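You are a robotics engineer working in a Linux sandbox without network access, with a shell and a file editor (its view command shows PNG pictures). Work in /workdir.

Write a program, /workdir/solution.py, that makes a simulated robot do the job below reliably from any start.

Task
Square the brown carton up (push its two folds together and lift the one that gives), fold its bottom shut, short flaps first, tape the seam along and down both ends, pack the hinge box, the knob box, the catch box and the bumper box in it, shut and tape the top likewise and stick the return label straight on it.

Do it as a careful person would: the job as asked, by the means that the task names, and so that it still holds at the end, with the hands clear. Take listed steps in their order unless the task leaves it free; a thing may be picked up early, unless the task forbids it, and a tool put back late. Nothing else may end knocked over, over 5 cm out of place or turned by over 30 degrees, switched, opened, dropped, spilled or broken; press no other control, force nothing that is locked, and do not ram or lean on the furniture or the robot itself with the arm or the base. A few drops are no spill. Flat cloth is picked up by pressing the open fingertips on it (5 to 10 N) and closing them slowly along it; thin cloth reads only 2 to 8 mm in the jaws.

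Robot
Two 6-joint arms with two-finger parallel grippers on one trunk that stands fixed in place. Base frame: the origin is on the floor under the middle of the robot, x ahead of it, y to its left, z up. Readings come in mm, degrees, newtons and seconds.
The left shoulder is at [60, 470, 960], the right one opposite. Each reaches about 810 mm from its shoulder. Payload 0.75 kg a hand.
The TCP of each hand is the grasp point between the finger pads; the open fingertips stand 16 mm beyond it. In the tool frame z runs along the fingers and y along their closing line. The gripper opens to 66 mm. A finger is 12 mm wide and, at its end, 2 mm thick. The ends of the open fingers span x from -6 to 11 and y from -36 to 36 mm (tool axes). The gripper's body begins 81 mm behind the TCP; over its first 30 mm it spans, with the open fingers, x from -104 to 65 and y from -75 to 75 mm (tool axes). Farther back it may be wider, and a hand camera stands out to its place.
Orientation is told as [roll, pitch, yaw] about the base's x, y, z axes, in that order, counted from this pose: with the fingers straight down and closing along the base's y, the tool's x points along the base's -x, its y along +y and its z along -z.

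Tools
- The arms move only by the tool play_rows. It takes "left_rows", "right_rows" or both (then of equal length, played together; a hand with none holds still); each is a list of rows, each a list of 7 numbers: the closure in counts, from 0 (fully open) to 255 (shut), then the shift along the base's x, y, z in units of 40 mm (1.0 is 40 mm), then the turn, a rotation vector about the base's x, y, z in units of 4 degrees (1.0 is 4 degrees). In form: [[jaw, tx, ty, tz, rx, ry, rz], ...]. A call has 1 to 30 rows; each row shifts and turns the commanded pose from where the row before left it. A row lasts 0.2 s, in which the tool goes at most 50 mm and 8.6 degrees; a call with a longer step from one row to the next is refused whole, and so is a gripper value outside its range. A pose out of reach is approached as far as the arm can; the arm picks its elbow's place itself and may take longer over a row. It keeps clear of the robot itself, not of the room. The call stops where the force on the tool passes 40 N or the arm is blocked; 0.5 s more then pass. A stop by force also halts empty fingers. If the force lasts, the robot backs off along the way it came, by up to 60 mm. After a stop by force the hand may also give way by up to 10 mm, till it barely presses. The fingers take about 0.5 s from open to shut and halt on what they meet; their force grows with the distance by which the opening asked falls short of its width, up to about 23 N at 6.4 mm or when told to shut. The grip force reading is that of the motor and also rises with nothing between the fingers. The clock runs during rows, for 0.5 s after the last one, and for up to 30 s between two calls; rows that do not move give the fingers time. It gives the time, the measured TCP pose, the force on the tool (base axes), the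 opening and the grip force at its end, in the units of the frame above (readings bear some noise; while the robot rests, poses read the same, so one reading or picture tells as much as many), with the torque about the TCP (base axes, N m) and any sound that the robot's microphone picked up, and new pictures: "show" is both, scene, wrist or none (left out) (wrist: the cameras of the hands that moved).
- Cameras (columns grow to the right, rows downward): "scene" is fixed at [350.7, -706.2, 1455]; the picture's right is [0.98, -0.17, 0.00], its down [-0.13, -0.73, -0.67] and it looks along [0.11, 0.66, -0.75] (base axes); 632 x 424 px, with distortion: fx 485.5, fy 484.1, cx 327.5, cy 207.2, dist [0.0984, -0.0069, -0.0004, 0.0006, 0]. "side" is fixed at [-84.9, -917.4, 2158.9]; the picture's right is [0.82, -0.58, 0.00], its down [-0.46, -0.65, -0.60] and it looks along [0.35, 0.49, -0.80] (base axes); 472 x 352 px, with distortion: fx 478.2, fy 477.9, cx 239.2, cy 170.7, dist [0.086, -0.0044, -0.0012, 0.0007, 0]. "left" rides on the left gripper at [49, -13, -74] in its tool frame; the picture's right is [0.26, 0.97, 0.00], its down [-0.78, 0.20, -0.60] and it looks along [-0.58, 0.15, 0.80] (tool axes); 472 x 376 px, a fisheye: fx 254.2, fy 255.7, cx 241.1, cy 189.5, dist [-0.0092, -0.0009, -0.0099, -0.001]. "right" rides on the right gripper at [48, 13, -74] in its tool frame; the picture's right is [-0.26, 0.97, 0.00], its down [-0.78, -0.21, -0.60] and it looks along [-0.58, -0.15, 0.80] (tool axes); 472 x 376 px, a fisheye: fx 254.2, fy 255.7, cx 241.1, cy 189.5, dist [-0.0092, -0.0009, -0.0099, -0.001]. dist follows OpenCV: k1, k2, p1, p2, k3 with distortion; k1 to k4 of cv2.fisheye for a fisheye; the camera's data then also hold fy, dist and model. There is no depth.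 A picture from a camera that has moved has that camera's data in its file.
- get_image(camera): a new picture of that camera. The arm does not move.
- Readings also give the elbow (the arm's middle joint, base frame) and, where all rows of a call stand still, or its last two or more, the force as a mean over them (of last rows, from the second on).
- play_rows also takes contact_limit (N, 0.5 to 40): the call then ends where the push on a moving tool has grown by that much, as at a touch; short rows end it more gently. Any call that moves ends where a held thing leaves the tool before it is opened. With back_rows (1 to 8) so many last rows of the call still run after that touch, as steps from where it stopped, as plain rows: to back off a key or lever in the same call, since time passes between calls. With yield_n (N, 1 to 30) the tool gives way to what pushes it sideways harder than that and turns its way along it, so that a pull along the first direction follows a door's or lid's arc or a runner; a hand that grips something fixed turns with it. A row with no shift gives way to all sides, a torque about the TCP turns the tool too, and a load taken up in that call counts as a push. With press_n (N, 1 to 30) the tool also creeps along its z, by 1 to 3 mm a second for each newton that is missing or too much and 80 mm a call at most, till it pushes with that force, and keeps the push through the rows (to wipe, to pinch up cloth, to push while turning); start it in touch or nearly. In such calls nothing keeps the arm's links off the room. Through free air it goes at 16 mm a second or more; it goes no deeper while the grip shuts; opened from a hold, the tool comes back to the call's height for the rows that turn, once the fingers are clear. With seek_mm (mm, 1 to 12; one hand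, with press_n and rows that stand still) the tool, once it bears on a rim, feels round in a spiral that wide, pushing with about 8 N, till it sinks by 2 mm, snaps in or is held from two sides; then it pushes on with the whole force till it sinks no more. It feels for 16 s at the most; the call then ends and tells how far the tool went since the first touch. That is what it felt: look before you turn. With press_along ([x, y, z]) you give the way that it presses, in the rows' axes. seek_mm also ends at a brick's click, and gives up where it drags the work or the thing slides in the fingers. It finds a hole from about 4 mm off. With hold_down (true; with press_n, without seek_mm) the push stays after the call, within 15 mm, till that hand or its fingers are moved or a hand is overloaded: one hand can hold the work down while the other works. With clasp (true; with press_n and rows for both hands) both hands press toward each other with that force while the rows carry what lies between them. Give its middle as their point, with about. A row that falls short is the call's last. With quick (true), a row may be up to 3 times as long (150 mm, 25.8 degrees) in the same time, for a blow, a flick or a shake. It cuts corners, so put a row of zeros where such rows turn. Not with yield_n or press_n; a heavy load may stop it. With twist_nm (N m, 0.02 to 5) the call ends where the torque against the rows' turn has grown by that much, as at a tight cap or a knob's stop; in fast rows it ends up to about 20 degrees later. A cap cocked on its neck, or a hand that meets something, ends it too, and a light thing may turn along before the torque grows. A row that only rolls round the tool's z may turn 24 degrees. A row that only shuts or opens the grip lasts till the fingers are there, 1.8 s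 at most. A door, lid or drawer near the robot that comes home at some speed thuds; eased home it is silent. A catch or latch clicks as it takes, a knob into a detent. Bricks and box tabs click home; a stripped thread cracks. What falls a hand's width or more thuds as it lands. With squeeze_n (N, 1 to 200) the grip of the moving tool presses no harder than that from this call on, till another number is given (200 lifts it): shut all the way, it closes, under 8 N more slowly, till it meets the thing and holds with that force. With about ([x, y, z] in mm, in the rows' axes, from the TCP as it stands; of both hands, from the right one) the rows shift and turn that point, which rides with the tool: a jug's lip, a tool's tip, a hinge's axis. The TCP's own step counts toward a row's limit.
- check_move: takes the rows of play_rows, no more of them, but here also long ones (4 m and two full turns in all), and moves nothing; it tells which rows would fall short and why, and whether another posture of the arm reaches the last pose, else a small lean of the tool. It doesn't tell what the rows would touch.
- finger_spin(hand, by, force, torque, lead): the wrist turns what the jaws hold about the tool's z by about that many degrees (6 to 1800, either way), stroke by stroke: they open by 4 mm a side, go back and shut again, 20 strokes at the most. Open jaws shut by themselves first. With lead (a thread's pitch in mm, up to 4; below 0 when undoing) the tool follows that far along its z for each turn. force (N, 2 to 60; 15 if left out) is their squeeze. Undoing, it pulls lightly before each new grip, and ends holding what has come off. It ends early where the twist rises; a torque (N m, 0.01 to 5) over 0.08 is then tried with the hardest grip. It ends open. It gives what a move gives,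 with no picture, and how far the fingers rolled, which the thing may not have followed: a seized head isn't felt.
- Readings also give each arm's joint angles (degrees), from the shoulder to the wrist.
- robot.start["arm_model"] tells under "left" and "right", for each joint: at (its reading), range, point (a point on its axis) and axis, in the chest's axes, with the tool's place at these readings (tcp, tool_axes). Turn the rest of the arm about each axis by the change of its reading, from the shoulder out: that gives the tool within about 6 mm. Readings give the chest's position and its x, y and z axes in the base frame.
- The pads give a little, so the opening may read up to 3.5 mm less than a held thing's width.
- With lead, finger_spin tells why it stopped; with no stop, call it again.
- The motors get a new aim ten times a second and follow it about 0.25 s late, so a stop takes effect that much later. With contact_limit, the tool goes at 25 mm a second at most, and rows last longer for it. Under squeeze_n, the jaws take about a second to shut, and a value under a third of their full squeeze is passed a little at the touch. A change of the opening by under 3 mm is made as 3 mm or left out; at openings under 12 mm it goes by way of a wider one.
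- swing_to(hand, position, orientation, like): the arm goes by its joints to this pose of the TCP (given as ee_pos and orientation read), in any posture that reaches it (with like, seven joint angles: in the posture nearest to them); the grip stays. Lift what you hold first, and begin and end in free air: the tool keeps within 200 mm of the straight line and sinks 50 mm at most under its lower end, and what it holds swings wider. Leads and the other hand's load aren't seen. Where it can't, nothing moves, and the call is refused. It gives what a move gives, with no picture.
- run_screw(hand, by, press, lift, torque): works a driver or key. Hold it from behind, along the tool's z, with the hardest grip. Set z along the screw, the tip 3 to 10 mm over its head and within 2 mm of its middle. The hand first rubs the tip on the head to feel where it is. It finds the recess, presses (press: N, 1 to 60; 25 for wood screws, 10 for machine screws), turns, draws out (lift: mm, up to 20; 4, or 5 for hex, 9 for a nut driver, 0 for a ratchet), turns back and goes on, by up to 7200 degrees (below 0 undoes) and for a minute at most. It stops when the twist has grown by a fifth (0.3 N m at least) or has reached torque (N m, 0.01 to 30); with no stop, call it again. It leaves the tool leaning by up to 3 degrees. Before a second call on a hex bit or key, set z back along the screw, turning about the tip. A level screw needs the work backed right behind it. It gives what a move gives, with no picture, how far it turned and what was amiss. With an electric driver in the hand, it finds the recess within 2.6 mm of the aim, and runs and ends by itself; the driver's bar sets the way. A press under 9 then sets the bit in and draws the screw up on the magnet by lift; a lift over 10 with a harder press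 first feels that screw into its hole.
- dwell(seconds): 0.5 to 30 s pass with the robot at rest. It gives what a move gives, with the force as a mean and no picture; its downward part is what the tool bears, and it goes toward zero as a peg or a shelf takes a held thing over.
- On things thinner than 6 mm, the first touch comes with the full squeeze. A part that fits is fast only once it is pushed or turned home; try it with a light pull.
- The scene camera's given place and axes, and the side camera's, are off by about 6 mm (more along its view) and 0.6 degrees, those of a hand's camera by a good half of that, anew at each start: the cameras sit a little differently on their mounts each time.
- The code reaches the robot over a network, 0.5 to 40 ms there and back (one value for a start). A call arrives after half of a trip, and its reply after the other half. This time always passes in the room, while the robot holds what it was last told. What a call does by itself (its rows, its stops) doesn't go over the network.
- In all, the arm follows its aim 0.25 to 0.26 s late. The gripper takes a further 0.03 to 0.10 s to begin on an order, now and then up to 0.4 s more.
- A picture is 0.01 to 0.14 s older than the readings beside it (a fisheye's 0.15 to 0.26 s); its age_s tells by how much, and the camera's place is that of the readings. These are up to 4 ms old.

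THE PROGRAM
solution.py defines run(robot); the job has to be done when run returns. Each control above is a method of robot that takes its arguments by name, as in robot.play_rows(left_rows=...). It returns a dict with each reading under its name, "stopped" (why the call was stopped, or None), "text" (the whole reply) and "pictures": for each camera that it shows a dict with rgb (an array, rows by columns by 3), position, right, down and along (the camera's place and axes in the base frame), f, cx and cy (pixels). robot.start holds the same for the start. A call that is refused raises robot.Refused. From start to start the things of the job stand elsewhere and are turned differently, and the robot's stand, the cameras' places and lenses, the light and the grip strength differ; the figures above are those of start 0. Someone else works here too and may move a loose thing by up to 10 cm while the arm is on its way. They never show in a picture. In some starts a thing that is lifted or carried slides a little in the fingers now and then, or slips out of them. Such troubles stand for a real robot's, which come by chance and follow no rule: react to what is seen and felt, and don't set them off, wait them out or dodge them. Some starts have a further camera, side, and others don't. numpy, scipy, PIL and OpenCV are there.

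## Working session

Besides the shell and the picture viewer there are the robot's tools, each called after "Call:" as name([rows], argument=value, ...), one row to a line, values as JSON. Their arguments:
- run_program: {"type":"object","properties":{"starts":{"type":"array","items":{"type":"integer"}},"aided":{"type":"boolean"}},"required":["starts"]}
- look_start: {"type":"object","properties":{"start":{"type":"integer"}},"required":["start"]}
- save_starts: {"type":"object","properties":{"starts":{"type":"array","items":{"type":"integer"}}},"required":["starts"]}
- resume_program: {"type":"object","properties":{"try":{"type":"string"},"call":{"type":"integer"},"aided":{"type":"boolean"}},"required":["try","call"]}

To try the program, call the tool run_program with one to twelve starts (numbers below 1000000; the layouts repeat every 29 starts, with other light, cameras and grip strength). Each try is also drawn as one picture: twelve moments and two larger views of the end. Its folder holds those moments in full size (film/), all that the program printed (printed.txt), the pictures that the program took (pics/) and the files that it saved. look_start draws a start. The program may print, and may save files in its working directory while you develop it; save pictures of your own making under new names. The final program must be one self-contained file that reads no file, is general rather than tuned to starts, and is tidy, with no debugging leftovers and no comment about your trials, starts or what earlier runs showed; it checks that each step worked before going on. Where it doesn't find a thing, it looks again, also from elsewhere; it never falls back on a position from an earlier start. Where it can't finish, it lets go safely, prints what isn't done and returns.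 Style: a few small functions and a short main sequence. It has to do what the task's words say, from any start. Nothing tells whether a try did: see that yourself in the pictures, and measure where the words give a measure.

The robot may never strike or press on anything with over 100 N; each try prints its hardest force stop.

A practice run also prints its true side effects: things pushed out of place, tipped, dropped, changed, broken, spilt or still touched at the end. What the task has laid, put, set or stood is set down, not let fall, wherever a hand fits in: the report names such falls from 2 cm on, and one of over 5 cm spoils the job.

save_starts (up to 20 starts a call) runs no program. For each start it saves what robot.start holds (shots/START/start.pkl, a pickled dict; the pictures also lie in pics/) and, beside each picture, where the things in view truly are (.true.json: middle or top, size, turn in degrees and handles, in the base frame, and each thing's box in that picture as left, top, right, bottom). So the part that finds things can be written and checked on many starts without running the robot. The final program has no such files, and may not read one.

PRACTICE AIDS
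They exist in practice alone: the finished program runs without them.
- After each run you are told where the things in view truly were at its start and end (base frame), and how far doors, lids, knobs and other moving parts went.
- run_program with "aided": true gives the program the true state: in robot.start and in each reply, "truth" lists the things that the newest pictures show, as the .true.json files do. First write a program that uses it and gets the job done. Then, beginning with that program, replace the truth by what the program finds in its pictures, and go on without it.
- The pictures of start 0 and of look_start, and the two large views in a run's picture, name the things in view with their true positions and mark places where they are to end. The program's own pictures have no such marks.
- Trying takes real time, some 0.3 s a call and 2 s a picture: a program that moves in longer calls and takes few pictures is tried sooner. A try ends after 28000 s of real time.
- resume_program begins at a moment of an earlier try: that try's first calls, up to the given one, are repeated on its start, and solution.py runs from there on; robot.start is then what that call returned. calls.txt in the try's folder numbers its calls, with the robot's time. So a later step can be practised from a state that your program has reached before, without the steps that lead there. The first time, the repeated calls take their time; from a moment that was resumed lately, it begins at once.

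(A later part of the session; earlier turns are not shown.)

Call:
run_program(starts=[145,146,148,149,150,151,155,156,157,158,171,172])

```text
start 145: the program ran to its end; ended at 1038 s after 533 calls; force stops 0; side effects: none; picture: runs/126_start145/film.png
truly, at the start (base frame, mm): brown carton middle [426.0, -142.0, 742.0], turned -74.0 degrees; hinge box middle [485.0, 105.0, 755.0], turned 172.0 degrees; brown carton inside top [384.0, -154.0, 818.0], turned -74.0 degrees; knob box middle [460.0, 200.0, 760.0], turned -112.0 degrees; catch box middle [572.0, -20.0, 754.0], turned 88.0 degrees; bumper box middle [546.0, 325.0, 752.0], turned -33.0 degrees; return label middle [665.0, 201.0, 815.0], turned -70.0 degrees; brown carton left bottom flap middle [335.0, -132.0, 748.0], turned to 0.0 degrees (shut 90.0, open 0.0); brown carton front bottom flap middle [341.0, -167.0, 742.0], turned to 0.0 degrees (shut 90.0, open 0.0); brown carton left wall middle [417.0, -108.0, 748.0], turned to 2.0 degrees (shut 90.0, open 0.0); brown carton back bottom flap middle [383.0, -310.0, 751.0], turned to 0.0 degrees (shut 90.0, open 0.0); brown carton left top flap middle [498.0, -84.0, 748.0], turned to 0.0 degrees (shut 90.0, open 0.0); brown carton back wall middle [468.0, -286.0, 751.0], turned to 178.0 degrees (shut 90.0, open 0.0); brown carton front top flap middle [512.0, -117.0, 742.0], turned to 0.0 degrees (shut 90.0, open 0.0); brown carton right bottom flap middle [396.0, -343.0, 744.0], turned to -0.0 degrees (shut 90.0, open 0.0); brown carton right wall middle [478.0, -320.0, 744.0], turned to 2.0 degrees (shut 90.0, open 0.0)
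truly, at the end (base frame, mm): brown carton middle [461.0, -139.0, 792.0], turned -50.0 degrees; return label middle [435.0, -169.0, 845.0], turned -138.0 degrees; brown carton back top flap middle [377.0, -218.0, 843.0], turned to 89.8 degrees (shut 90.0, open 0.0); brown carton right top flap middle [451.0, -248.0, 839.0], turned to 90.0 degrees (shut 90.0, open 0.0); brown carton back wall middle [347.0, -242.0, 792.0], turned to 92.2 degrees (shut 90.0, open 0.0); brown carton right wall middle [477.0, -276.0, 792.0], turned to 87.8 degrees (shut 90.0, open 0.0); brown carton front top flap middle [432.0, -164.0, 843.0], turned to 90.3 degrees (shut 90.0, open 0.0); brown carton left top flap middle [357.0, -134.0, 839.0], turned to 90.0 degrees (shut 90.0, open 0.0); brown carton left wall middle [332.0, -106.0, 792.0], turned to 87.8 degrees (shut 90.0, open 0.0); blue tape gun middle [580.0, -462.0, 769.0], turned 30.0 degrees; label feeder middle [689.0, 210.0, 777.0], turned -70.0 degrees
truly, parts that move: brown carton left bottom flap turns from 90 (shut) to 0 (open) degrees: 0 at the start, 0 to 160 on the way, 89.9 at the end; brown carton front bottom flap turns from 90 (shut) to 0 (open) degrees: 0 at the start, -1.5 to 90.7 on the way, 90 at the end; brown carton left wall turns from 90 (shut) to 0 (open) degrees: 2 at the start, 2 to 135 on the way, 87.8 at the end; brown carton back bottom flap turns from 90 (shut) to 0 (open) degrees: 0 at the start, -10.3 to 90.7 on the way, 90 at the end; brown carton left top flap turns from 90 (shut) to 0 (open) degrees: 0 at the start, 0 to 146.3 on the way, 90 at the end; brown carton back wall turns from 90 (shut) to 0 (open) degrees: 178 at the start, 45 to 178 on the way, 92.2 at the end; brown carton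 front top flap turns from 90 (shut) to 0 (open) degrees: 0 at the start, -88.7 to 90.3 on the way, 90.3 at the end; brown carton right bottom flap turns from 90 (shut) to 0 (open) degrees: -0 at the start, -0.8 to 159.8 on the way, 89.7 at the end
The carton is packed, taped and labelled.

start 146: the program ran to its end; ended at 1017 s after 524 calls; force stops 0; side effects: none; picture: runs/126_start146/film.png
truly, at the start (base frame, mm): brown carton middle [450.0, -135.0, 742.0], turned -90.0 degrees; hinge box middle [319.0, 89.0, 755.0], turned -163.0 degrees; brown carton inside top [405.0, -135.0, 818.0], turned -90.0 degrees; knob box middle [313.0, 219.0, 760.0], turned -121.0 degrees; catch box middle [469.0, 25.0, 754.0], turned 173.0 degrees; bumper box middle [478.0, 203.0, 752.0], turned 130.0 degrees; return label middle [570.0, 155.0, 815.0], turned -90.0 degrees; brown carton left bottom flap middle [365.0, -100.0, 748.0], turned to 0.0 degrees (shut 90.0, open 0.0); brown carton front bottom flap middle [361.0, -135.0, 742.0], turned to 0.0 degrees (shut 90.0, open 0.0); brown carton left wall middle [450.0, -100.0, 748.0], turned to 2.0 degrees (shut 90.0, open 0.0); brown carton back bottom flap middle [361.0, -285.0, 751.0], turned to 0.0 degrees (shut 90.0, open 0.0); label feeder middle [596.0, 155.0, 777.0], turned -90.0 degrees; brown carton right bottom flap middle [365.0, -320.0, 744.0], turned to -0.0 degrees (shut 90.0, open 0.0); brown carton back wall middle [450.0, -285.0, 751.0], turned to 178.0 degrees (shut 90.0, open 0.0); brown carton left top flap middle [535.0, -100.0, 748.0], turned to 0.0 degrees (shut 90.0, open 0.0); brown carton front top flap middle [539.0, -135.0, 742.0], turned to 0.0 degrees (shut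 90.0, open 0.0)
truly, at the end (base frame, mm): brown carton middle [455.0, -134.0, 792.0], turned -50.0 degrees; return label middle [429.0, -164.0, 845.0], turned -138.0 degrees; brown carton back top flap middle [371.0, -213.0, 843.0], turned to 89.9 degrees (shut 90.0, open 0.0); brown carton right top flap middle [445.0, -243.0, 839.0], turned to 90.0 degrees (shut 90.0, open 0.0); brown carton back wall middle [342.0, -238.0, 792.0], turned to 92.5 degrees (shut 90.0, open 0.0); brown carton right wall middle [471.0, -271.0, 792.0], turned to 87.5 degrees (shut 90.0, open 0.0); brown carton front top flap middle [425.0, -159.0, 843.0], turned to 90.3 degrees (shut 90.0, open 0.0); brown carton left top flap middle [351.0, -129.0, 839.0], turned to 90.0 degrees (shut 90.0, open 0.0); blue tape gun middle [478.0, -527.0, 769.0], turned 9.0 degrees; brown carton left wall middle [325.0, -101.0, 792.0], turned to 87.5 degrees (shut 90.0, open 0.0); label feeder middle [596.0, 155.0, 777.0], turned -90.0 degrees
truly, parts that move: brown carton left bottom flap turns from 90 (shut) to 0 (open) degrees: 0 at the start, 0 to 159.6 on the way, 89.9 at the end; brown carton front bottom flap turns from 90 (shut) to 0 (open) degrees: 0 at the start, -0.2 to 90.7 on the way, 90.3 at the end; brown carton left wall turns from 90 (shut) to 0 (open) degrees: 2 at the start, 2 to 135 on the way, 87.5 at the end; brown carton back bottom flap turns from 90 (shut) to 0 (open) degrees: 0 at the start, -9.5 to 90.7 on the way, 90 at the end; brown carton right bottom flap turns from 90 (shut) to 0 (open) degrees: -0 at the start, -0.1 to 158.8 on the way, 89.7 at the end; brown carton back wall turns from 90 (shut) to 0 (open) degrees: 178 at the start, 45 to 178 on the way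, 92.5 at the end; brown carton left top flap turns from 90 (shut) to 0 (open) degrees: 0 at the start, 0 to 146.9 on the way, 90 at the end; brown carton front top flap turns from 90 (shut) to 0 (open) degrees: 0 at the start, -90.7 to 90.3 on the way, 90.3 at the end
Trying again: a move was stopped: stopped in row 4 (left hand): the held thing left the tool; the commanded pose is now the measured one.
The carton is packed, taped and labelled.

start 148: the program ran to its end; ended at 1098 s after 552 calls; force stops 0; side effects: none; picture: runs/126_start148/film.png
truly, at the start (base frame, mm): brown carton middle [450.0, -135.0, 742.0], turned -90.0 degrees; hinge box middle [304.0, 26.0, 755.0], turned 94.0 degrees; brown carton inside top [405.0, -135.0, 818.0], turned -90.0 degrees; knob box middle [441.0, 60.0, 760.0], turned -18.0 degrees; catch box middle [573.0, 20.0, 754.0], turned 36.0 degrees; bumper box middle [307.0, 229.0, 752.0], turned 110.0 degrees; return label middle [570.0, 155.0, 815.0], turned -90.0 degrees; brown carton back bottom flap middle [361.0, -285.0, 751.0], turned to 0.0 degrees (shut 90.0, open 0.0); brown carton front bottom flap middle [361.0, -135.0, 742.0], turned to 0.0 degrees (shut 90.0, open 0.0); brown carton left bottom flap middle [365.0, -100.0, 748.0], turned to 0.0 degrees (shut 90.0, open 0.0); brown carton back wall middle [450.0, -285.0, 751.0], turned to 178.0 degrees (shut 90.0, open 0.0); brown carton left wall middle [450.0, -100.0, 748.0], turned to 2.0 degrees (shut 90.0, open 0.0); brown carton right bottom flap middle [365.0, -320.0, 744.0], turned to -0.0 degrees (shut 90.0, open 0.0); brown carton right wall middle [450.0, -320.0, 744.0], turned to 2.0 degrees (shut 90.0, open 0.0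); brown carton back top flap middle [539.0, -285.0, 751.0], turned to 0.0 degrees (shut 90.0, open 0.0); brown carton front top flap middle [539.0, -135.0, 742.0], turned to 0.0 degrees (shut 90.0, open 0.0)
truly, at the end (base frame, mm): brown carton middle [463.0, -130.0, 792.0], turned -47.0 degrees; return label middle [438.0, -159.0, 845.0], turned -135.0 degrees; brown carton back top flap middle [379.0, -210.0, 843.0], turned to 90.0 degrees (shut 90.0, open 0.0); brown carton right top flap middle [458.0, -236.0, 839.0], turned to 90.1 degrees (shut 90.0, open 0.0); brown carton back wall middle [351.0, -236.0, 792.0], turned to 90.2 degrees (shut 90.0, open 0.0); brown carton right wall middle [484.0, -264.0, 792.0], turned to 89.8 degrees (shut 90.0, open 0.0); brown carton front top flap middle [435.0, -156.0, 843.0], turned to 90.3 degrees (shut 90.0, open 0.0); brown carton left top flap middle [356.0, -130.0, 839.0], turned to 90.0 degrees (shut 90.0, open 0.0); blue tape gun middle [474.0, -527.0, 769.0], turned 9.0 degrees; brown carton left wall middle [330.0, -102.0, 792.0], turned to 89.8 degrees (shut 90.0, open 0.0); label feeder middle [596.0, 155.0, 777.0], turned -90.0 degrees
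truly, parts that move: brown carton back bottom flap turns from 90 (shut) to 0 (open) degrees: 0 at the start, -11.4 to 91 on the way, 90 at the end; brown carton front bottom flap turns from 90 (shut) to 0 (open) degrees: 0 at the start, -0.1 to 91 on the way, 90.3 at the end; brown carton left bottom flap turns from 90 (shut) to 0 (open) degrees: 0 at the start, 0 to 159.5 on the way, 89.8 at the end; brown carton back wall turns from 90 (shut) to 0 (open) degrees: 178 at the start, 45.6 to 178 on the way, 90.2 at the end; brown carton left wall turns from 90 (shut) to 0 (open) degrees: 2 at the start, 2 to 134.4 on the way, 89.8 at the end; brown carton right bottom flap turns from 90 (shut) to 0 (open) degrees: -0 at the start, -0.4 to 163.2 on the way, 89.7 at the end; brown carton right wall turns from 90 (shut) to 0 (open) degrees: 2 at the start, 2 to 134.4 on the way, 89.8 at the end; brown carton back top flap turns from 90 (shut) to 0 (open) degrees: 0 at the start, -1.6 to 90.4 on the way, 90 at the end
Trying again: a move was stopped: stopped in row 5 (right hand): the held thing left the tool; the commanded pose is now the measured one.
The carton is packed, taped and labelled.

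start 149: the program ran to its end; ended at 1101 s after 555 calls; force stops 0; side effects: none; picture: runs/126_start149/film.png
truly, at the start (base frame, mm): brown carton middle [422.0, -201.0, 742.0], turned -81.0 degrees; hinge box middle [344.0, 6.0, 755.0], turned -166.0 degrees; brown carton inside top [378.0, -208.0, 818.0], turned -81.0 degrees; knob box middle [459.0, 131.0, 760.0], turned -70.0 degrees; catch box middle [465.0, -20.0, 754.0], turned -64.0 degrees; bumper box middle [576.0, -27.0, 752.0], turned 15.0 degrees; return label middle [562.0, 148.0, 815.0], turned -88.0 degrees; brown carton back wall middle [446.0, -349.0, 751.0], turned to 178.0 degrees (shut 90.0, open 0.0); brown carton back bottom flap middle [358.0, -363.0, 751.0], turned to 0.0 degrees (shut 90.0, open 0.0); brown carton right wall middle [451.0, -384.0, 744.0], turned to 2.0 degrees (shut 90.0, open 0.0); brown carton right bottom flap middle [367.0, -397.0, 744.0], turned to -0.0 degrees (shut 90.0, open 0.0); brown carton front bottom flap middle [334.0, -215.0, 742.0], turned to 0.0 degrees (shut 90.0, open 0.0); brown carton left wall middle [416.0, -166.0, 748.0], turned to 2.0 degrees (shut 90.0, open 0.0); brown carton back top flap middle [533.0, -335.0, 751.0], turned to 0.0 degrees (shut 90.0, open 0.0); brown carton left bottom flap middle [332.0, -179.0, 748.0], turned to 0.0 degrees (shut 90.0, open 0.0); brown carton front top flap middle [510.0, -187.0, 742.0], turned to 0.0 degrees (shut 90.0, open 0.0)
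truly, at the end (base frame, mm): brown carton middle [459.0, -136.0, 792.0], turned -49.0 degrees; return label middle [434.0, -168.0, 845.0], turned -137.0 degrees; brown carton back top flap middle [377.0, -217.0, 843.0], turned to 90.0 degrees (shut 90.0, open 0.0); brown carton right top flap middle [451.0, -245.0, 839.0], turned to 90.0 degrees (shut 90.0, open 0.0); brown carton back wall middle [348.0, -242.0, 792.0], turned to 92.5 degrees (shut 90.0, open 0.0); brown carton right wall middle [477.0, -273.0, 792.0], turned to 87.5 degrees (shut 90.0, open 0.0); brown carton front top flap middle [430.0, -161.0, 843.0], turned to 90.3 degrees (shut 90.0, open 0.0); brown carton left top flap middle [356.0, -132.0, 839.0], turned to 90.0 degrees (shut 90.0, open 0.0); brown carton left wall middle [330.0, -105.0, 792.0], turned to 87.5 degrees (shut 90.0, open 0.0); label feeder middle [588.0, 149.0, 777.0], turned -88.0 degrees; blue tape gun middle [492.0, -618.0, 769.0], turned 5.0 degrees
truly, parts that move: brown carton back wall turns from 90 (shut) to 0 (open) degrees: 178 at the start, 46.8 to 178 on the way, 92.5 at the end; brown carton back bottom flap turns from 90 (shut) to 0 (open) degrees: 0 at the start, -11.2 to 90.8 on the way, 90 at the end; brown carton right wall turns from 90 (shut) to 0 (open) degrees: 2 at the start, 2 to 133.2 on the way, 87.5 at the end; brown carton right bottom flap turns from 90 (shut) to 0 (open) degrees: -0 at the start, -1 to 161 on the way, 89.7 at the end; brown carton front bottom flap turns from 90 (shut) to 0 (open) degrees: 0 at the start, -1.4 to 90.7 on the way, 90.3 at the end; brown carton left wall turns from 90 (shut) to 0 (open) degrees: 2 at the start, 2 to 133.2 on the way, 87.5 at the end; brown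 carton back top flap turns from 90 (shut) to 0 (open) degrees: 0 at the start, -2.1 to 90.3 on the way, 90 at the end; brown carton left bottom flap turns from 90 (shut) to 0 (open) degrees: 0 at the start, -0.1 to 159 on the way, 89.9 at the end
The carton is packed, taped and labelled.

start 150: the program ran to its end; ended at 1193 s after 607 calls; force stops 1, the hardest at 40 N; side effects: none; picture: runs/126_start150/film.png
truly, at the start (base frame, mm): brown carton middle [434.0, -287.0, 742.0], turned -83.0 degrees; hinge box middle [326.0, -13.0, 755.0], turned 159.0 degrees; brown carton inside top [390.0, -292.0, 818.0], turned -83.0 degrees; knob box middle [405.0, 160.0, 760.0], turned 106.0 degrees; catch box middle [443.0, -32.0, 754.0], turned 75.0 degrees; bumper box middle [586.0, -101.0, 752.0], turned 124.0 degrees; return label middle [535.0, 50.0, 815.0], turned -90.0 degrees; label feeder middle [561.0, 50.0, 777.0], turned -90.0 degrees; brown carton left bottom flap middle [346.0, -261.0, 748.0], turned to 0.0 degrees (shut 90.0, open 0.0); brown carton left wall middle [430.0, -252.0, 748.0], turned to 2.0 degrees (shut 90.0, open 0.0); brown carton front bottom flap middle [346.0, -297.0, 742.0], turned to 0.0 degrees (shut 90.0, open 0.0); brown carton left top flap middle [515.0, -242.0, 748.0], turned to 0.0 degrees (shut 90.0, open 0.0); brown carton back bottom flap middle [363.0, -446.0, 751.0], turned to 0.0 degrees (shut 90.0, open 0.0); brown carton front top flap middle [522.0, -276.0, 742.0], turned to 0.0 degrees (shut 90.0, open 0.0); brown carton back wall middle [452.0, -435.0, 751.0], turned to 178.0 degrees (shut 90.0, open 0.0); brown carton right bottom flap middle [371.0, -480.0, 744.0], turned to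 -0.0 degrees (shut 90.0, open 0.0)
truly, at the end (base frame, mm): brown carton middle [461.0, -150.0, 792.0], turned -47.0 degrees; return label middle [434.0, -180.0, 845.0], turned -137.0 degrees; brown carton back top flap middle [376.0, -228.0, 843.0], turned to 89.9 degrees (shut 90.0, open 0.0); brown carton right top flap middle [455.0, -256.0, 839.0], turned to 90.0 degrees (shut 90.0, open 0.0); brown carton back wall middle [348.0, -255.0, 792.0], turned to 90.0 degrees (shut 90.0, open 0.0); brown carton right wall middle [481.0, -284.0, 792.0], turned to 90.0 degrees (shut 90.0, open 0.0); brown carton front top flap middle [433.0, -176.0, 843.0], turned to 90.3 degrees (shut 90.0, open 0.0); brown carton left top flap middle [354.0, -148.0, 839.0], turned to 90.0 degrees (shut 90.0, open 0.0); brown carton left wall middle [328.0, -120.0, 792.0], turned to 90.0 degrees (shut 90.0, open 0.0); label feeder middle [562.0, 50.0, 777.0], turned -90.0 degrees; blue tape gun middle [487.0, -676.0, 769.0], turned 8.0 degrees
truly, parts that move: brown carton left bottom flap turns from 90 (shut) to 0 (open) degrees: 0 at the start, 0 to 159.5 on the way, 89.7 at the end; brown carton left wall turns from 90 (shut) to 0 (open) degrees: 2 at the start, 2 to 135 on the way, 90 at the end; brown carton front bottom flap turns from 90 (shut) to 0 (open) degrees: 0 at the start, -2.8 to 90.9 on the way, 90.3 at the end; brown carton left top flap turns from 90 (shut) to 0 (open) degrees: 0 at the start, 0 to 146.3 on the way, 90 at the end; brown carton back bottom flap turns from 90 (shut) to 0 (open) degrees: 0 at the start, -11.5 to 90.8 on the way, 90 at the end; brown carton front top flap turns from 90 (shut) to 0 (open) degrees: 0 at the start, -88.5 to 90.4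 on the way, 90.3 at the end; brown carton back wall turns from 90 (shut) to 0 (open) degrees: 178 at the start, 45 to 178 on the way, 90 at the end; brown carton right bottom flap turns from 90 (shut) to 0 (open) degrees: -0 at the start, -0 to 162.3 on the way, 89.7 at the end
Trying again: a move was stopped: stopped in row 29 (left hand): the held thing left the tool; the commanded pose is now the measured one.
The carton is packed, taped and labelled.

start 151: the program ran to its end; ended at 1831 s after 1229 calls; force stops 0; side effects: return gun on the floor; picture: runs/126_start151/film.png
truly, at the start (base frame, mm): brown carton middle [494.0, -78.0, 742.0], turned -79.0 degrees; hinge box middle [391.0, 192.0, 755.0], turned 93.0 degrees; brown carton inside top [450.0, -86.0, 818.0], turned -79.0 degrees; knob box middle [530.0, 343.0, 760.0], turned -116.0 degrees; catch box middle [476.0, 127.0, 754.0], turned 36.0 degrees; bumper box middle [597.0, 144.0, 752.0], turned -108.0 degrees; return label middle [637.0, 262.0, 815.0], turned -75.0 degrees; brown carton left bottom flap middle [404.0, -59.0, 748.0], turned to 0.0 degrees (shut 90.0, open 0.0); brown carton front bottom flap middle [406.0, -94.0, 742.0], turned to 0.0 degrees (shut 90.0, open 0.0); brown carton back bottom flap middle [434.0, -241.0, 751.0], turned to 0.0 degrees (shut 90.0, open 0.0); brown carton left wall middle [487.0, -43.0, 748.0], turned to 2.0 degrees (shut 90.0, open 0.0); brown carton back wall middle [521.0, -225.0, 751.0], turned to 178.0 degrees (shut 90.0, open 0.0); brown carton left top flap middle [570.0, -27.0, 748.0], turned to 0.0 degrees (shut 90.0, open 0.0); brown carton front top flap middle [581.0, -61.0, 742.0], turned to 0.0 degrees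 (shut 90.0, open 0.0); brown carton back top flap middle [609.0, -209.0, 751.0], turned to 0.0 degrees (shut 90.0, open 0.0); label feeder middle [662.0, 269.0, 777.0], turned -75.0 degrees
truly, at the end (base frame, mm): brown carton middle [450.0, -35.0, 792.0], turned -51.0 degrees; return label middle [637.0, 262.0, 815.0], turned -75.0 degrees; brown carton back top flap middle [358.0, -117.0, 866.0], turned to 53.2 degrees (shut 90.0, open 0.0); brown carton right top flap middle [437.0, -144.0, 840.0], turned to 88.8 degrees (shut 90.0, open 0.0); brown carton right wall middle [462.0, -172.0, 792.0], turned to 87.5 degrees (shut 90.0, open 0.0); brown carton back wall middle [334.0, -136.0, 792.0], turned to 92.5 degrees (shut 90.0, open 0.0); brown carton front top flap middle [426.0, -54.0, 866.0], turned to 52.5 degrees (shut 90.0, open 0.0); brown carton left top flap middle [347.0, -27.0, 840.0], turned to 88.8 degrees (shut 90.0, open 0.0); brown carton left wall middle [321.0, 2.0, 792.0], turned to 87.5 degrees (shut 90.0, open 0.0); label feeder middle [662.0, 269.0, 777.0], turned -75.0 degrees
truly, parts that move: brown carton left bottom flap turns from 90 (shut) to 0 (open) degrees: 0 at the start, 0 to 158.8 on the way, 89.8 at the end; brown carton front bottom flap turns from 90 (shut) to 0 (open) degrees: 0 at the start, -1.5 to 90.6 on the way, 90.1 at the end; brown carton back bottom flap turns from 90 (shut) to 0 (open) degrees: 0 at the start, -9.9 to 90.7 on the way, 90.1 at the end; brown carton left wall turns from 90 (shut) to 0 (open) degrees: 2 at the start, 2 to 132.4 on the way, 87.5 at the end; brown carton back wall turns from 90 (shut) to 0 (open) degrees: 178 at the start, 47.6 to 178 on the way, 92.5 at the end; brown carton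 left top flap turns from 90 (shut) to 0 (open) degrees: 0 at the start, -1.7 to 146.4 on the way, 88.8 at the end; brown carton front top flap turns from 90 (shut) to 0 (open) degrees: 0 at the start, -91.8 to 90.3 on the way, 52.5 at the end; brown carton back top flap turns from 90 (shut) to 0 (open) degrees: 0 at the start, -2.8 to 90.3 on the way, 53.2 at the end
Trying again: a move was stopped: stopped in row 14 (right hand): the held thing left the tool; the commanded pose is now the measured one.
Trying again: a thing is no longer to be found.
Trying again: a thing is no longer to be found.
Trying again: a thing is no longer to be found.
Trying again: a thing is no longer to be found.
Trying again: a thing is no longer to be found.
Trying again: a thing is no longer to be found.
Trying again: a thing is no longer to be found.
Trying again: a thing is no longer to be found.
Trying again: a thing is no longer to be found.
Trying again: a thing is no longer to be found.
Trying again: a thing is no longer to be found.
Trying again: a thing is no longer to be found.
Trying again: a thing is no longer to be found.
Trying again: a thing is no longer to be found.
Trying again: a thing is no longer to be found.
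Gave up because a thing is no longer to be found. Not done: shut and tape the top, stick the label on.

start 155: the program ran to its end; ended at 1081 s after 546 calls; force stops 0; side effects: none; picture: runs/126_start155/film.png
truly, at the start (base frame, mm): hinge box middle [306.0, 23.0, 755.0], turned -85.0 degrees; brown carton inside top [426.0, -256.0, 818.0], turned -76.0 degrees; knob box middle [341.0, 195.0, 760.0], turned 67.0 degrees; catch box middle [407.0, 23.0, 754.0], turned -140.0 degrees; bumper box middle [451.0, -78.0, 752.0], turned 165.0 degrees; return label middle [520.0, 148.0, 815.0], turned -111.0 degrees; brown carton left bottom flap middle [379.0, -231.0, 748.0], turned to 0.0 degrees (shut 90.0, open 0.0); brown carton front bottom flap middle [383.0, -266.0, 742.0], turned to 0.0 degrees (shut 90.0, open 0.0); brown carton left wall middle [461.0, -211.0, 748.0], turned to 2.0 degrees (shut 90.0, open 0.0); brown carton back bottom flap middle [418.0, -412.0, 751.0], turned to 0.0 degrees (shut 90.0, open 0.0); brown carton back wall middle [505.0, -391.0, 751.0], turned to 178.0 degrees (shut 90.0, open 0.0); brown carton left top flap middle [544.0, -191.0, 748.0], turned to 0.0 degrees (shut 90.0, open 0.0); brown carton front top flap middle [556.0, -225.0, 742.0], turned to 0.0 degrees (shut 90.0, open 0.0); brown carton right bottom flap middle [430.0, -445.0, 744.0], turned to -0.0 degrees (shut 90.0, open 0.0); brown carton right wall middle [513.0, -426.0, 744.0], turned to 2.0 degrees (shut 90.0, open 0.0); brown carton back top flap middle [591.0, -370.0, 751.0], turned to 0.0 degrees (shut 90.0, open 0.0)
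truly, at the end (base frame, mm): brown carton middle [458.0, -135.0, 792.0], turned -48.0 degrees; return label middle [436.0, -166.0, 845.0], turned -137.0 degrees; brown carton back top flap middle [376.0, -216.0, 843.0], turned to 89.9 degrees (shut 90.0, open 0.0); brown carton right top flap middle [452.0, -244.0, 839.0], turned to 90.0 degrees (shut 90.0, open 0.0); brown carton back wall middle [347.0, -242.0, 792.0], turned to 91.8 degrees (shut 90.0, open 0.0); brown carton right wall middle [478.0, -271.0, 792.0], turned to 88.2 degrees (shut 90.0, open 0.0); brown carton front top flap middle [430.0, -161.0, 843.0], turned to 90.3 degrees (shut 90.0, open 0.0); brown carton left top flap middle [354.0, -133.0, 839.0], turned to 90.0 degrees (shut 90.0, open 0.0); brown carton left wall middle [328.0, -106.0, 792.0], turned to 88.2 degrees (shut 90.0, open 0.0); label feeder middle [544.0, 139.0, 777.0], turned -111.0 degrees; blue tape gun middle [492.0, -674.0, 769.0], turned 21.0 degrees
truly, parts that move: brown carton left bottom flap turns from 90 (shut) to 0 (open) degrees: 0 at the start, 0 to 159.6 on the way, 90 at the end; brown carton front bottom flap turns from 90 (shut) to 0 (open) degrees: 0 at the start, -1.5 to 91 on the way, 90.3 at the end; brown carton left wall turns from 90 (shut) to 0 (open) degrees: 2 at the start, 2 to 135 on the way, 88.2 at the end; brown carton back bottom flap turns from 90 (shut) to 0 (open) degrees: 0 at the start, -9.7 to 91 on the way, 90.2 at the end; brown carton back wall turns from 90 (shut) to 0 (open) degrees: 178 at the start, 45 to 178 on the way, 91.8 at the end; brown carton left top flap turns from 90 (shut) to 0 (open) degrees: 0 at the start, 0 to 146.3 on the way, 90 at the end; brown carton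 front top flap turns from 90 (shut) to 0 (open) degrees: 0 at the start, -89.6 to 90.3 on the way, 90.3 at the end; brown carton right bottom flap turns from 90 (shut) to 0 (open) degrees: -0 at the start, -0 to 159.4 on the way, 89.7 at the end
The carton is packed, taped and labelled.

start 156: the program ran to its end; ended at 1027 s after 530 calls; force stops 0; side effects: none; picture: runs/126_start156/film.png
truly, at the start (base frame, mm): brown carton middle [511.0, -177.0, 742.0], turned -96.0 degrees; hinge box middle [353.0, 87.0, 755.0], turned -10.0 degrees; brown carton inside top [466.0, -172.0, 818.0], turned -96.0 degrees; knob box middle [451.0, 185.0, 760.0], turned 151.0 degrees; catch box middle [472.0, 20.0, 754.0], turned -93.0 degrees; bumper box middle [323.0, -9.0, 752.0], turned 85.0 degrees; return label middle [581.0, 141.0, 815.0], turned -68.0 degrees; brown carton back bottom flap middle [405.0, -316.0, 751.0], turned to 0.0 degrees (shut 90.0, open 0.0); brown carton front bottom flap middle [422.0, -167.0, 742.0], turned to 0.0 degrees (shut 90.0, open 0.0); brown carton left bottom flap middle [430.0, -132.0, 748.0], turned to 0.0 degrees (shut 90.0, open 0.0); brown carton right bottom flap middle [405.0, -351.0, 744.0], turned to -0.0 degrees (shut 90.0, open 0.0); brown carton back wall middle [494.0, -326.0, 751.0], turned to 178.0 degrees (shut 90.0, open 0.0); brown carton left wall middle [515.0, -142.0, 748.0], turned to 2.0 degrees (shut 90.0, open 0.0); brown carton right wall middle [490.0, -361.0, 744.0], turned to 2.0 degrees (shut 90.0, open 0.0); brown carton back top flap middle [582.0, -336.0, 751.0], turned to 0.0 degrees (shut 90.0, open 0.0); brown carton front top flap middle [599.0, -187.0, 742.0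], turned to 0.0 degrees (shut 90.0, open 0.0)
truly, at the end (base frame, mm): brown carton middle [463.0, -138.0, 792.0], turned -49.0 degrees; return label middle [435.0, -166.0, 845.0], turned -137.0 degrees; brown carton back top flap middle [379.0, -217.0, 843.0], turned to 89.9 degrees (shut 90.0, open 0.0); brown carton right top flap middle [454.0, -246.0, 839.0], turned to 90.0 degrees (shut 90.0, open 0.0); brown carton back wall middle [350.0, -242.0, 792.0], turned to 91.8 degrees (shut 90.0, open 0.0); brown carton right wall middle [480.0, -274.0, 792.0], turned to 88.2 degrees (shut 90.0, open 0.0); brown carton front top flap middle [434.0, -163.0, 843.0], turned to 90.3 degrees (shut 90.0, open 0.0); brown carton left top flap middle [359.0, -134.0, 839.0], turned to 90.0 degrees (shut 90.0, open 0.0); brown carton left wall middle [333.0, -106.0, 792.0], turned to 88.2 degrees (shut 90.0, open 0.0); blue tape gun middle [496.0, -579.0, 769.0], turned 1.0 degrees; label feeder middle [605.0, 151.0, 777.0], turned -68.0 degrees
truly, parts that move: brown carton back bottom flap turns from 90 (shut) to 0 (open) degrees: 0 at the start, -12 to 90.7 on the way, 90 at the end; brown carton front bottom flap turns from 90 (shut) to 0 (open) degrees: 0 at the start, -1.3 to 90.7 on the way, 90.3 at the end; brown carton left bottom flap turns from 90 (shut) to 0 (open) degrees: 0 at the start, 0 to 160.5 on the way, 89.9 at the end; brown carton right bottom flap turns from 90 (shut) to 0 (open) degrees: -0 at the start, -0.3 to 160.5 on the way, 89.7 at the end; brown carton back wall turns from 90 (shut) to 0 (open) degrees: 178 at the start, 48.3 to 178 on the way, 91.8 at the end; brown carton left wall turns from 90 (shut) to 0 (open) degrees: 2 at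 the start, 2 to 131.7 on the way, 88.2 at the end; brown carton right wall turns from 90 (shut) to 0 (open) degrees: 2 at the start, 2 to 131.7 on the way, 88.2 at the end; brown carton back top flap turns from 90 (shut) to 0 (open) degrees: 0 at the start, -3.1 to 90.3 on the way, 89.9 at the end
The carton is packed, taped and labelled.

start 157: the program ran to its end; ended at 998 s after 515 calls; force stops 0; side effects: none; picture: runs/126_start157/film.png
truly, at the start (base frame, mm): brown carton middle [483.0, -152.0, 742.0], turned -108.0 degrees; hinge box middle [479.0, 29.0, 755.0], turned 161.0 degrees; brown carton inside top [440.0, -139.0, 818.0], turned -108.0 degrees; knob box middle [361.0, 194.0, 760.0], turned -61.0 degrees; catch box middle [299.0, -65.0, 754.0], turned 93.0 degrees; bumper box middle [453.0, 179.0, 752.0], turned 60.0 degrees; return label middle [629.0, 140.0, 815.0], turned -104.0 degrees; label feeder middle [654.0, 133.0, 777.0], turned -104.0 degrees; brown carton left bottom flap middle [413.0, -93.0, 748.0], turned to 0.0 degrees (shut 90.0, open 0.0); brown carton front bottom flap middle [398.0, -125.0, 742.0], turned to 0.0 degrees (shut 90.0, open 0.0); brown carton back bottom flap middle [353.0, -268.0, 751.0], turned to 0.0 degrees (shut 90.0, open 0.0); brown carton left wall middle [494.0, -119.0, 748.0], turned to 2.0 degrees (shut 90.0, open 0.0); brown carton right bottom flap middle [346.0, -303.0, 744.0], turned to -0.0 degrees (shut 90.0, open 0.0); brown carton back wall middle [437.0, -295.0, 751.0], turned to 178.0 degrees (shut 90.0, open 0.0); brown carton right wall middle [427.0, -329.0, 744.0], turned to 2.0 degrees (shut 90.0, open 0.0); brown carton left top flap middle [574.0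, -144.0, 748.0], turned to 0.0 degrees (shut 90.0, open 0.0)
truly, at the end (base frame, mm): brown carton middle [459.0, -136.0, 792.0], turned -47.0 degrees; return label middle [435.0, -162.0, 845.0], turned -135.0 degrees; brown carton back top flap middle [378.0, -219.0, 843.0], turned to 89.9 degrees (shut 90.0, open 0.0); brown carton right top flap middle [454.0, -245.0, 839.0], turned to 90.3 degrees (shut 90.0, open 0.0); brown carton back wall middle [351.0, -245.0, 792.0], turned to 92.0 degrees (shut 90.0, open 0.0); brown carton right wall middle [481.0, -272.0, 792.0], turned to 88.0 degrees (shut 90.0, open 0.0); brown carton front top flap middle [431.0, -162.0, 843.0], turned to 90.3 degrees (shut 90.0, open 0.0); brown carton left top flap middle [355.0, -136.0, 839.0], turned to 90.0 degrees (shut 90.0, open 0.0); blue tape gun middle [497.0, -547.0, 769.0], turned 32.0 degrees; brown carton left wall middle [328.0, -109.0, 792.0], turned to 88.0 degrees (shut 90.0, open 0.0); label feeder middle [654.0, 133.0, 777.0], turned -104.0 degrees
truly, parts that move: brown carton left bottom flap turns from 90 (shut) to 0 (open) degrees: 0 at the start, 0 to 159.7 on the way, 89.9 at the end; brown carton front bottom flap turns from 90 (shut) to 0 (open) degrees: 0 at the start, -0.1 to 90.8 on the way, 90.3 at the end; brown carton back bottom flap turns from 90 (shut) to 0 (open) degrees: 0 at the start, -11.9 to 90.8 on the way, 90 at the end; brown carton left wall turns from 90 (shut) to 0 (open) degrees: 2 at the start, 2 to 135 on the way, 88 at the end; brown carton right bottom flap turns from 90 (shut) to 0 (open) degrees: -0 at the start, -0 to 159.4 on the way, 89.7 at the end; brown carton back wall turns from 90 (shut) to 0 (open) degrees: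 178 at the start, 45 to 178 on the way, 92 at the end; brown carton right wall turns from 90 (shut) to 0 (open) degrees: 2 at the start, 2 to 135 on the way, 88 at the end; brown carton left top flap turns from 90 (shut) to 0 (open) degrees: 0 at the start, 0 to 146.4 on the way, 90 at the end
The carton is packed, taped and labelled.

start 158: the program ran to its end; ended at 1692 s after 1087 calls; force stops 0; side effects: return gun on the floor; picture: runs/126_start158/film.png
truly, at the start (base frame, mm): brown carton middle [518.0, -221.0, 742.0], turned -89.0 degrees; hinge box middle [498.0, 28.0, 755.0], turned -95.0 degrees; brown carton inside top [473.0, -222.0, 818.0], turned -89.0 degrees; knob box middle [372.0, 156.0, 760.0], turned 122.0 degrees; catch box middle [396.0, 14.0, 754.0], turned 169.0 degrees; bumper box middle [597.0, 49.0, 752.0], turned -164.0 degrees; return label middle [544.0, 188.0, 815.0], turned -112.0 degrees; brown carton front bottom flap middle [429.0, -223.0, 742.0], turned to 0.0 degrees (shut 90.0, open 0.0); brown carton left bottom flap middle [432.0, -187.0, 748.0], turned to 0.0 degrees (shut 90.0, open 0.0); brown carton back bottom flap middle [432.0, -372.0, 751.0], turned to 0.0 degrees (shut 90.0, open 0.0); brown carton left wall middle [517.0, -185.0, 748.0], turned to 2.0 degrees (shut 90.0, open 0.0); brown carton back wall middle [521.0, -370.0, 751.0], turned to 178.0 degrees (shut 90.0, open 0.0); brown carton left top flap middle [602.0, -184.0, 748.0], turned to 0.0 degrees (shut 90.0, open 0.0); brown carton front top flap middle [607.0, -219.0, 742.0], turned to 0.0 degrees (shut 90.0, open 0.0); brown carton back top flap middle [610.0, -368.0, 751.0], turned to 0.0 degrees (shut 90.0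, open 0.0); blue tape gun middle [503.0, -552.0, 769.0], turned -4.0 degrees
truly, at the end (base frame, mm): brown carton middle [436.0, -38.0, 792.0], turned -54.0 degrees; knob box middle [403.0, -95.0, 766.0], turned -143.0 degrees; return label middle [544.0, 188.0, 815.0], turned -112.0 degrees; brown carton back top flap middle [339.0, -114.0, 866.0], turned to 53.3 degrees (shut 90.0, open 0.0); brown carton right top flap middle [419.0, -145.0, 840.0], turned to 89.3 degrees (shut 90.0, open 0.0); brown carton right wall middle [442.0, -175.0, 792.0], turned to 88.5 degrees (shut 90.0, open 0.0); brown carton back wall middle [315.0, -132.0, 792.0], turned to 91.5 degrees (shut 90.0, open 0.0); label feeder middle [569.0, 178.0, 777.0], turned -112.0 degrees; brown carton front top flap middle [412.0, -56.0, 866.0], turned to 52.9 degrees (shut 90.0, open 0.0); brown carton left top flap middle [332.0, -25.0, 840.0], turned to 88.7 degrees (shut 90.0, open 0.0); brown carton left wall middle [309.0, 5.0, 792.0], turned to 88.5 degrees (shut 90.0, open 0.0); brown carton right bottom flap middle [419.0, -145.0, 745.0], turned to 89.7 degrees (shut 90.0, open 0.0)
truly, parts that move: brown carton front bottom flap turns from 90 (shut) to 0 (open) degrees: 0 at the start, -1.5 to 90.7 on the way, 90 at the end; brown carton left bottom flap turns from 90 (shut) to 0 (open) degrees: 0 at the start, 0 to 158.7 on the way, 89.9 at the end; brown carton back bottom flap turns from 90 (shut) to 0 (open) degrees: 0 at the start, -9.9 to 90.6 on the way, 90 at the end; brown carton left wall turns from 90 (shut) to 0 (open) degrees: 2 at the start, 2 to 135 on the way, 88.5 at the end; brown carton back wall turns from 90 (shut) to 0 (open) degrees: 178 at the start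, 45 to 178 on the way, 91.5 at the end; brown carton left top flap turns from 90 (shut) to 0 (open) degrees: 0 at the start, 0 to 146.3 on the way, 88.7 at the end; brown carton front top flap turns from 90 (shut) to 0 (open) degrees: 0 at the start, -90.5 to 90.3 on the way, 52.9 at the end; brown carton back top flap turns from 90 (shut) to 0 (open) degrees: 0 at the start, -1.5 to 90.3 on the way, 53.3 at the end
Trying again: a move was stopped: stopped in row 8 (right hand): the held thing left the tool; the commanded pose is now the measured one.
Trying again: a thing is no longer to be found.
Trying again: a thing is no longer to be found.
Trying again: a thing is no longer to be found.
Trying again: a thing is no longer to be found.
Trying again: a thing is no longer to be found.
Trying again: a thing is no longer to be found.
Trying again: a thing is no longer to be found.
Trying again: a thing is no longer to be found.
Trying again: a thing is no longer to be found.
Trying again: a thing is no longer to be found.
Trying again: a thing is no longer to be found.
Gave up because a thing is no longer to be found. Not done: shut and tape the top, stick the label on.

start 171: the program ran to its end; ended at 1025 s after 529 calls; force stops 0; side effects: none; picture: runs/126_start171/film.png
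truly, at the start (base frame, mm): brown carton middle [383.0, -230.0, 742.0], turned -70.0 degrees; hinge box middle [307.0, 232.0, 755.0], turned 127.0 degrees; brown carton inside top [341.0, -246.0, 818.0], turned -70.0 degrees; knob box middle [307.0, 79.0, 760.0], turned -17.0 degrees; catch box middle [443.0, 84.0, 754.0], turned -92.0 degrees; bumper box middle [405.0, -35.0, 752.0], turned 170.0 degrees; return label middle [563.0, 86.0, 815.0], turned -62.0 degrees; brown carton back wall middle [434.0, -371.0, 751.0], turned to 178.0 degrees (shut 90.0, open 0.0); brown carton back top flap middle [518.0, -341.0, 751.0], turned to 0.0 degrees (shut 90.0, open 0.0); brown carton back bottom flap middle [351.0, -402.0, 751.0], turned to 0.0 degrees (shut 90.0, open 0.0); brown carton front top flap middle [467.0, -200.0, 742.0], turned to 0.0 degrees (shut 90.0, open 0.0); brown carton left wall middle [372.0, -197.0, 748.0], turned to 2.0 degrees (shut 90.0, open 0.0); brown carton left top flap middle [451.0, -169.0, 748.0], turned to 0.0 degrees (shut 90.0, open 0.0); brown carton front bottom flap middle [300.0, -260.0, 742.0], turned to 0.0 degrees (shut 90.0, open 0.0); brown carton left bottom flap middle [292.0, -226.0, 748.0], turned to 0.0 degrees (shut 90.0, open 0.0); blue tape gun middle [445.0, -592.0, 769.0], turned 19.0 degrees
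truly, at the end (base frame, mm): brown carton middle [464.0, -133.0, 792.0], turned -48.0 degrees; return label middle [441.0, -163.0, 845.0], turned -136.0 degrees; brown carton back top flap middle [383.0, -214.0, 843.0], turned to 89.9 degrees (shut 90.0, open 0.0); brown carton right top flap middle [457.0, -242.0, 839.0], turned to 90.1 degrees (shut 90.0, open 0.0); brown carton back wall middle [354.0, -240.0, 792.0], turned to 92.5 degrees (shut 90.0, open 0.0); brown carton right wall middle [484.0, -270.0, 792.0], turned to 87.5 degrees (shut 90.0, open 0.0); brown carton front top flap middle [436.0, -158.0, 843.0], turned to 90.3 degrees (shut 90.0, open 0.0); brown carton left top flap middle [361.0, -130.0, 839.0], turned to 90.0 degrees (shut 90.0, open 0.0); blue tape gun middle [447.0, -594.0, 769.0], turned 19.0 degrees; brown carton left wall middle [334.0, -103.0, 792.0], turned to 87.5 degrees (shut 90.0, open 0.0); label feeder middle [586.0, 98.0, 777.0], turned -62.0 degrees
truly, parts that move: brown carton back wall turns from 90 (shut) to 0 (open) degrees: 178 at the start, 46.8 to 178 on the way, 92.5 at the end; brown carton back top flap turns from 90 (shut) to 0 (open) degrees: 0 at the start, -2.6 to 90.3 on the way, 89.9 at the end; brown carton back bottom flap turns from 90 (shut) to 0 (open) degrees: 0 at the start, -11.1 to 90.7 on the way, 90 at the end; brown carton front top flap turns from 90 (shut) to 0 (open) degrees: 0 at the start, -83.6 to 90.3 on the way, 90.3 at the end; brown carton left wall turns from 90 (shut) to 0 (open) degrees: 2 at the start, 2 to 133.2 on the way, 87.5 at the end; brown carton left top flap turns from 90 (shut) to 0 (open) degrees: 0 at the start, 0 to 146.3 on the way, 90 at the end; brown carton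 front bottom flap turns from 90 (shut) to 0 (open) degrees: 0 at the start, -1.5 to 90.6 on the way, 90.2 at the end; brown carton left bottom flap turns from 90 (shut) to 0 (open) degrees: 0 at the start, 0 to 157.9 on the way, 89.7 at the end
The carton is packed, taped and labelled.

start 172: the program ran to its end; ended at 1032 s after 539 calls; force stops 2, the hardest at 40 N; side effects: none; picture: runs/126_start172/film.png
truly, at the start (base frame, mm): brown carton middle [456.0, -51.0, 742.0], turned -80.0 degrees; hinge box middle [383.0, 134.0, 755.0], turned 113.0 degrees; brown carton inside top [412.0, -59.0, 818.0], turned -80.0 degrees; knob box middle [572.0, 221.0, 760.0], turned -78.0 degrees; catch box middle [533.0, 123.0, 754.0], turned -151.0 degrees; bumper box middle [485.0, 248.0, 752.0], turned -98.0 degrees; return label middle [668.0, 186.0, 815.0], turned -90.0 degrees; brown carton front bottom flap middle [368.0, -66.0, 742.0], turned to 0.0 degrees (shut 90.0, open 0.0); brown carton left bottom flap middle [366.0, -31.0, 748.0], turned to 0.0 degrees (shut 90.0, open 0.0); brown carton back bottom flap middle [393.0, -214.0, 751.0], turned to 0.0 degrees (shut 90.0, open 0.0); brown carton left wall middle [450.0, -17.0, 748.0], turned to 2.0 degrees (shut 90.0, open 0.0); brown carton right bottom flap middle [403.0, -248.0, 744.0], turned to -0.0 degrees (shut 90.0, open 0.0); brown carton back wall middle [481.0, -199.0, 751.0], turned to 178.0 degrees (shut 90.0, open 0.0); brown carton right wall middle [487.0, -234.0, 744.0], turned to 2.0 degrees (shut 90.0, open 0.0); brown carton left top flap middle [533.0, -2.0, 748.0], turned to 0.0 degrees (shut 90.0, open 0.0); brown carton front top flap middle [543.0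, -36.0, 742.0], turned to 0.0 degrees (shut 90.0, open 0.0)
truly, at the end (base frame, mm): brown carton middle [456.0, -131.0, 792.0], turned -48.0 degrees; return label middle [423.0, -163.0, 845.0], turned -137.0 degrees; brown carton back top flap middle [372.0, -211.0, 843.0], turned to 89.9 degrees (shut 90.0, open 0.0); brown carton right top flap middle [449.0, -239.0, 839.0], turned to 90.0 degrees (shut 90.0, open 0.0); brown carton back wall middle [344.0, -237.0, 792.0], turned to 91.3 degrees (shut 90.0, open 0.0); brown carton right wall middle [475.0, -267.0, 792.0], turned to 88.7 degrees (shut 90.0, open 0.0); brown carton front top flap middle [428.0, -157.0, 843.0], turned to 90.3 degrees (shut 90.0, open 0.0); brown carton left top flap middle [351.0, -129.0, 839.0], turned to 90.0 degrees (shut 90.0, open 0.0); blue tape gun middle [536.0, -316.0, 767.0], turned 53.0 degrees; brown carton left wall middle [325.0, -101.0, 792.0], turned to 88.7 degrees (shut 90.0, open 0.0)
truly, parts that move: brown carton front bottom flap turns from 90 (shut) to 0 (open) degrees: 0 at the start, -0.2 to 90.8 on the way, 90 at the end; brown carton left bottom flap turns from 90 (shut) to 0 (open) degrees: 0 at the start, 0 to 157.7 on the way, 90 at the end; brown carton back bottom flap turns from 90 (shut) to 0 (open) degrees: 0 at the start, -10.5 to 90.8 on the way, 90 at the end; brown carton left wall turns from 90 (shut) to 0 (open) degrees: 2 at the start, 2 to 135 on the way, 88.7 at the end; brown carton right bottom flap turns from 90 (shut) to 0 (open) degrees: -0 at the start, -0 to 160.5 on the way, 89.7 at the end; brown carton back wall turns from 90 (shut) to 0 (open) degrees: 178 at the start, 45 to 178 on the way, 91.3 at the end; brown carton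 right wall turns from 90 (shut) to 0 (open) degrees: 2 at the start, 2 to 135 on the way, 88.7 at the end; brown carton left top flap turns from 90 (shut) to 0 (open) degrees: 0 at the start, 0 to 145.7 on the way, 90 at the end
Trying again: a move was stopped: stopped in row 4 (right hand): the force on the tool passed its limit at 40 N (the readings are from after the stop); the commanded pose is now the measured one.
The carton is packed, taped and labelled.
```

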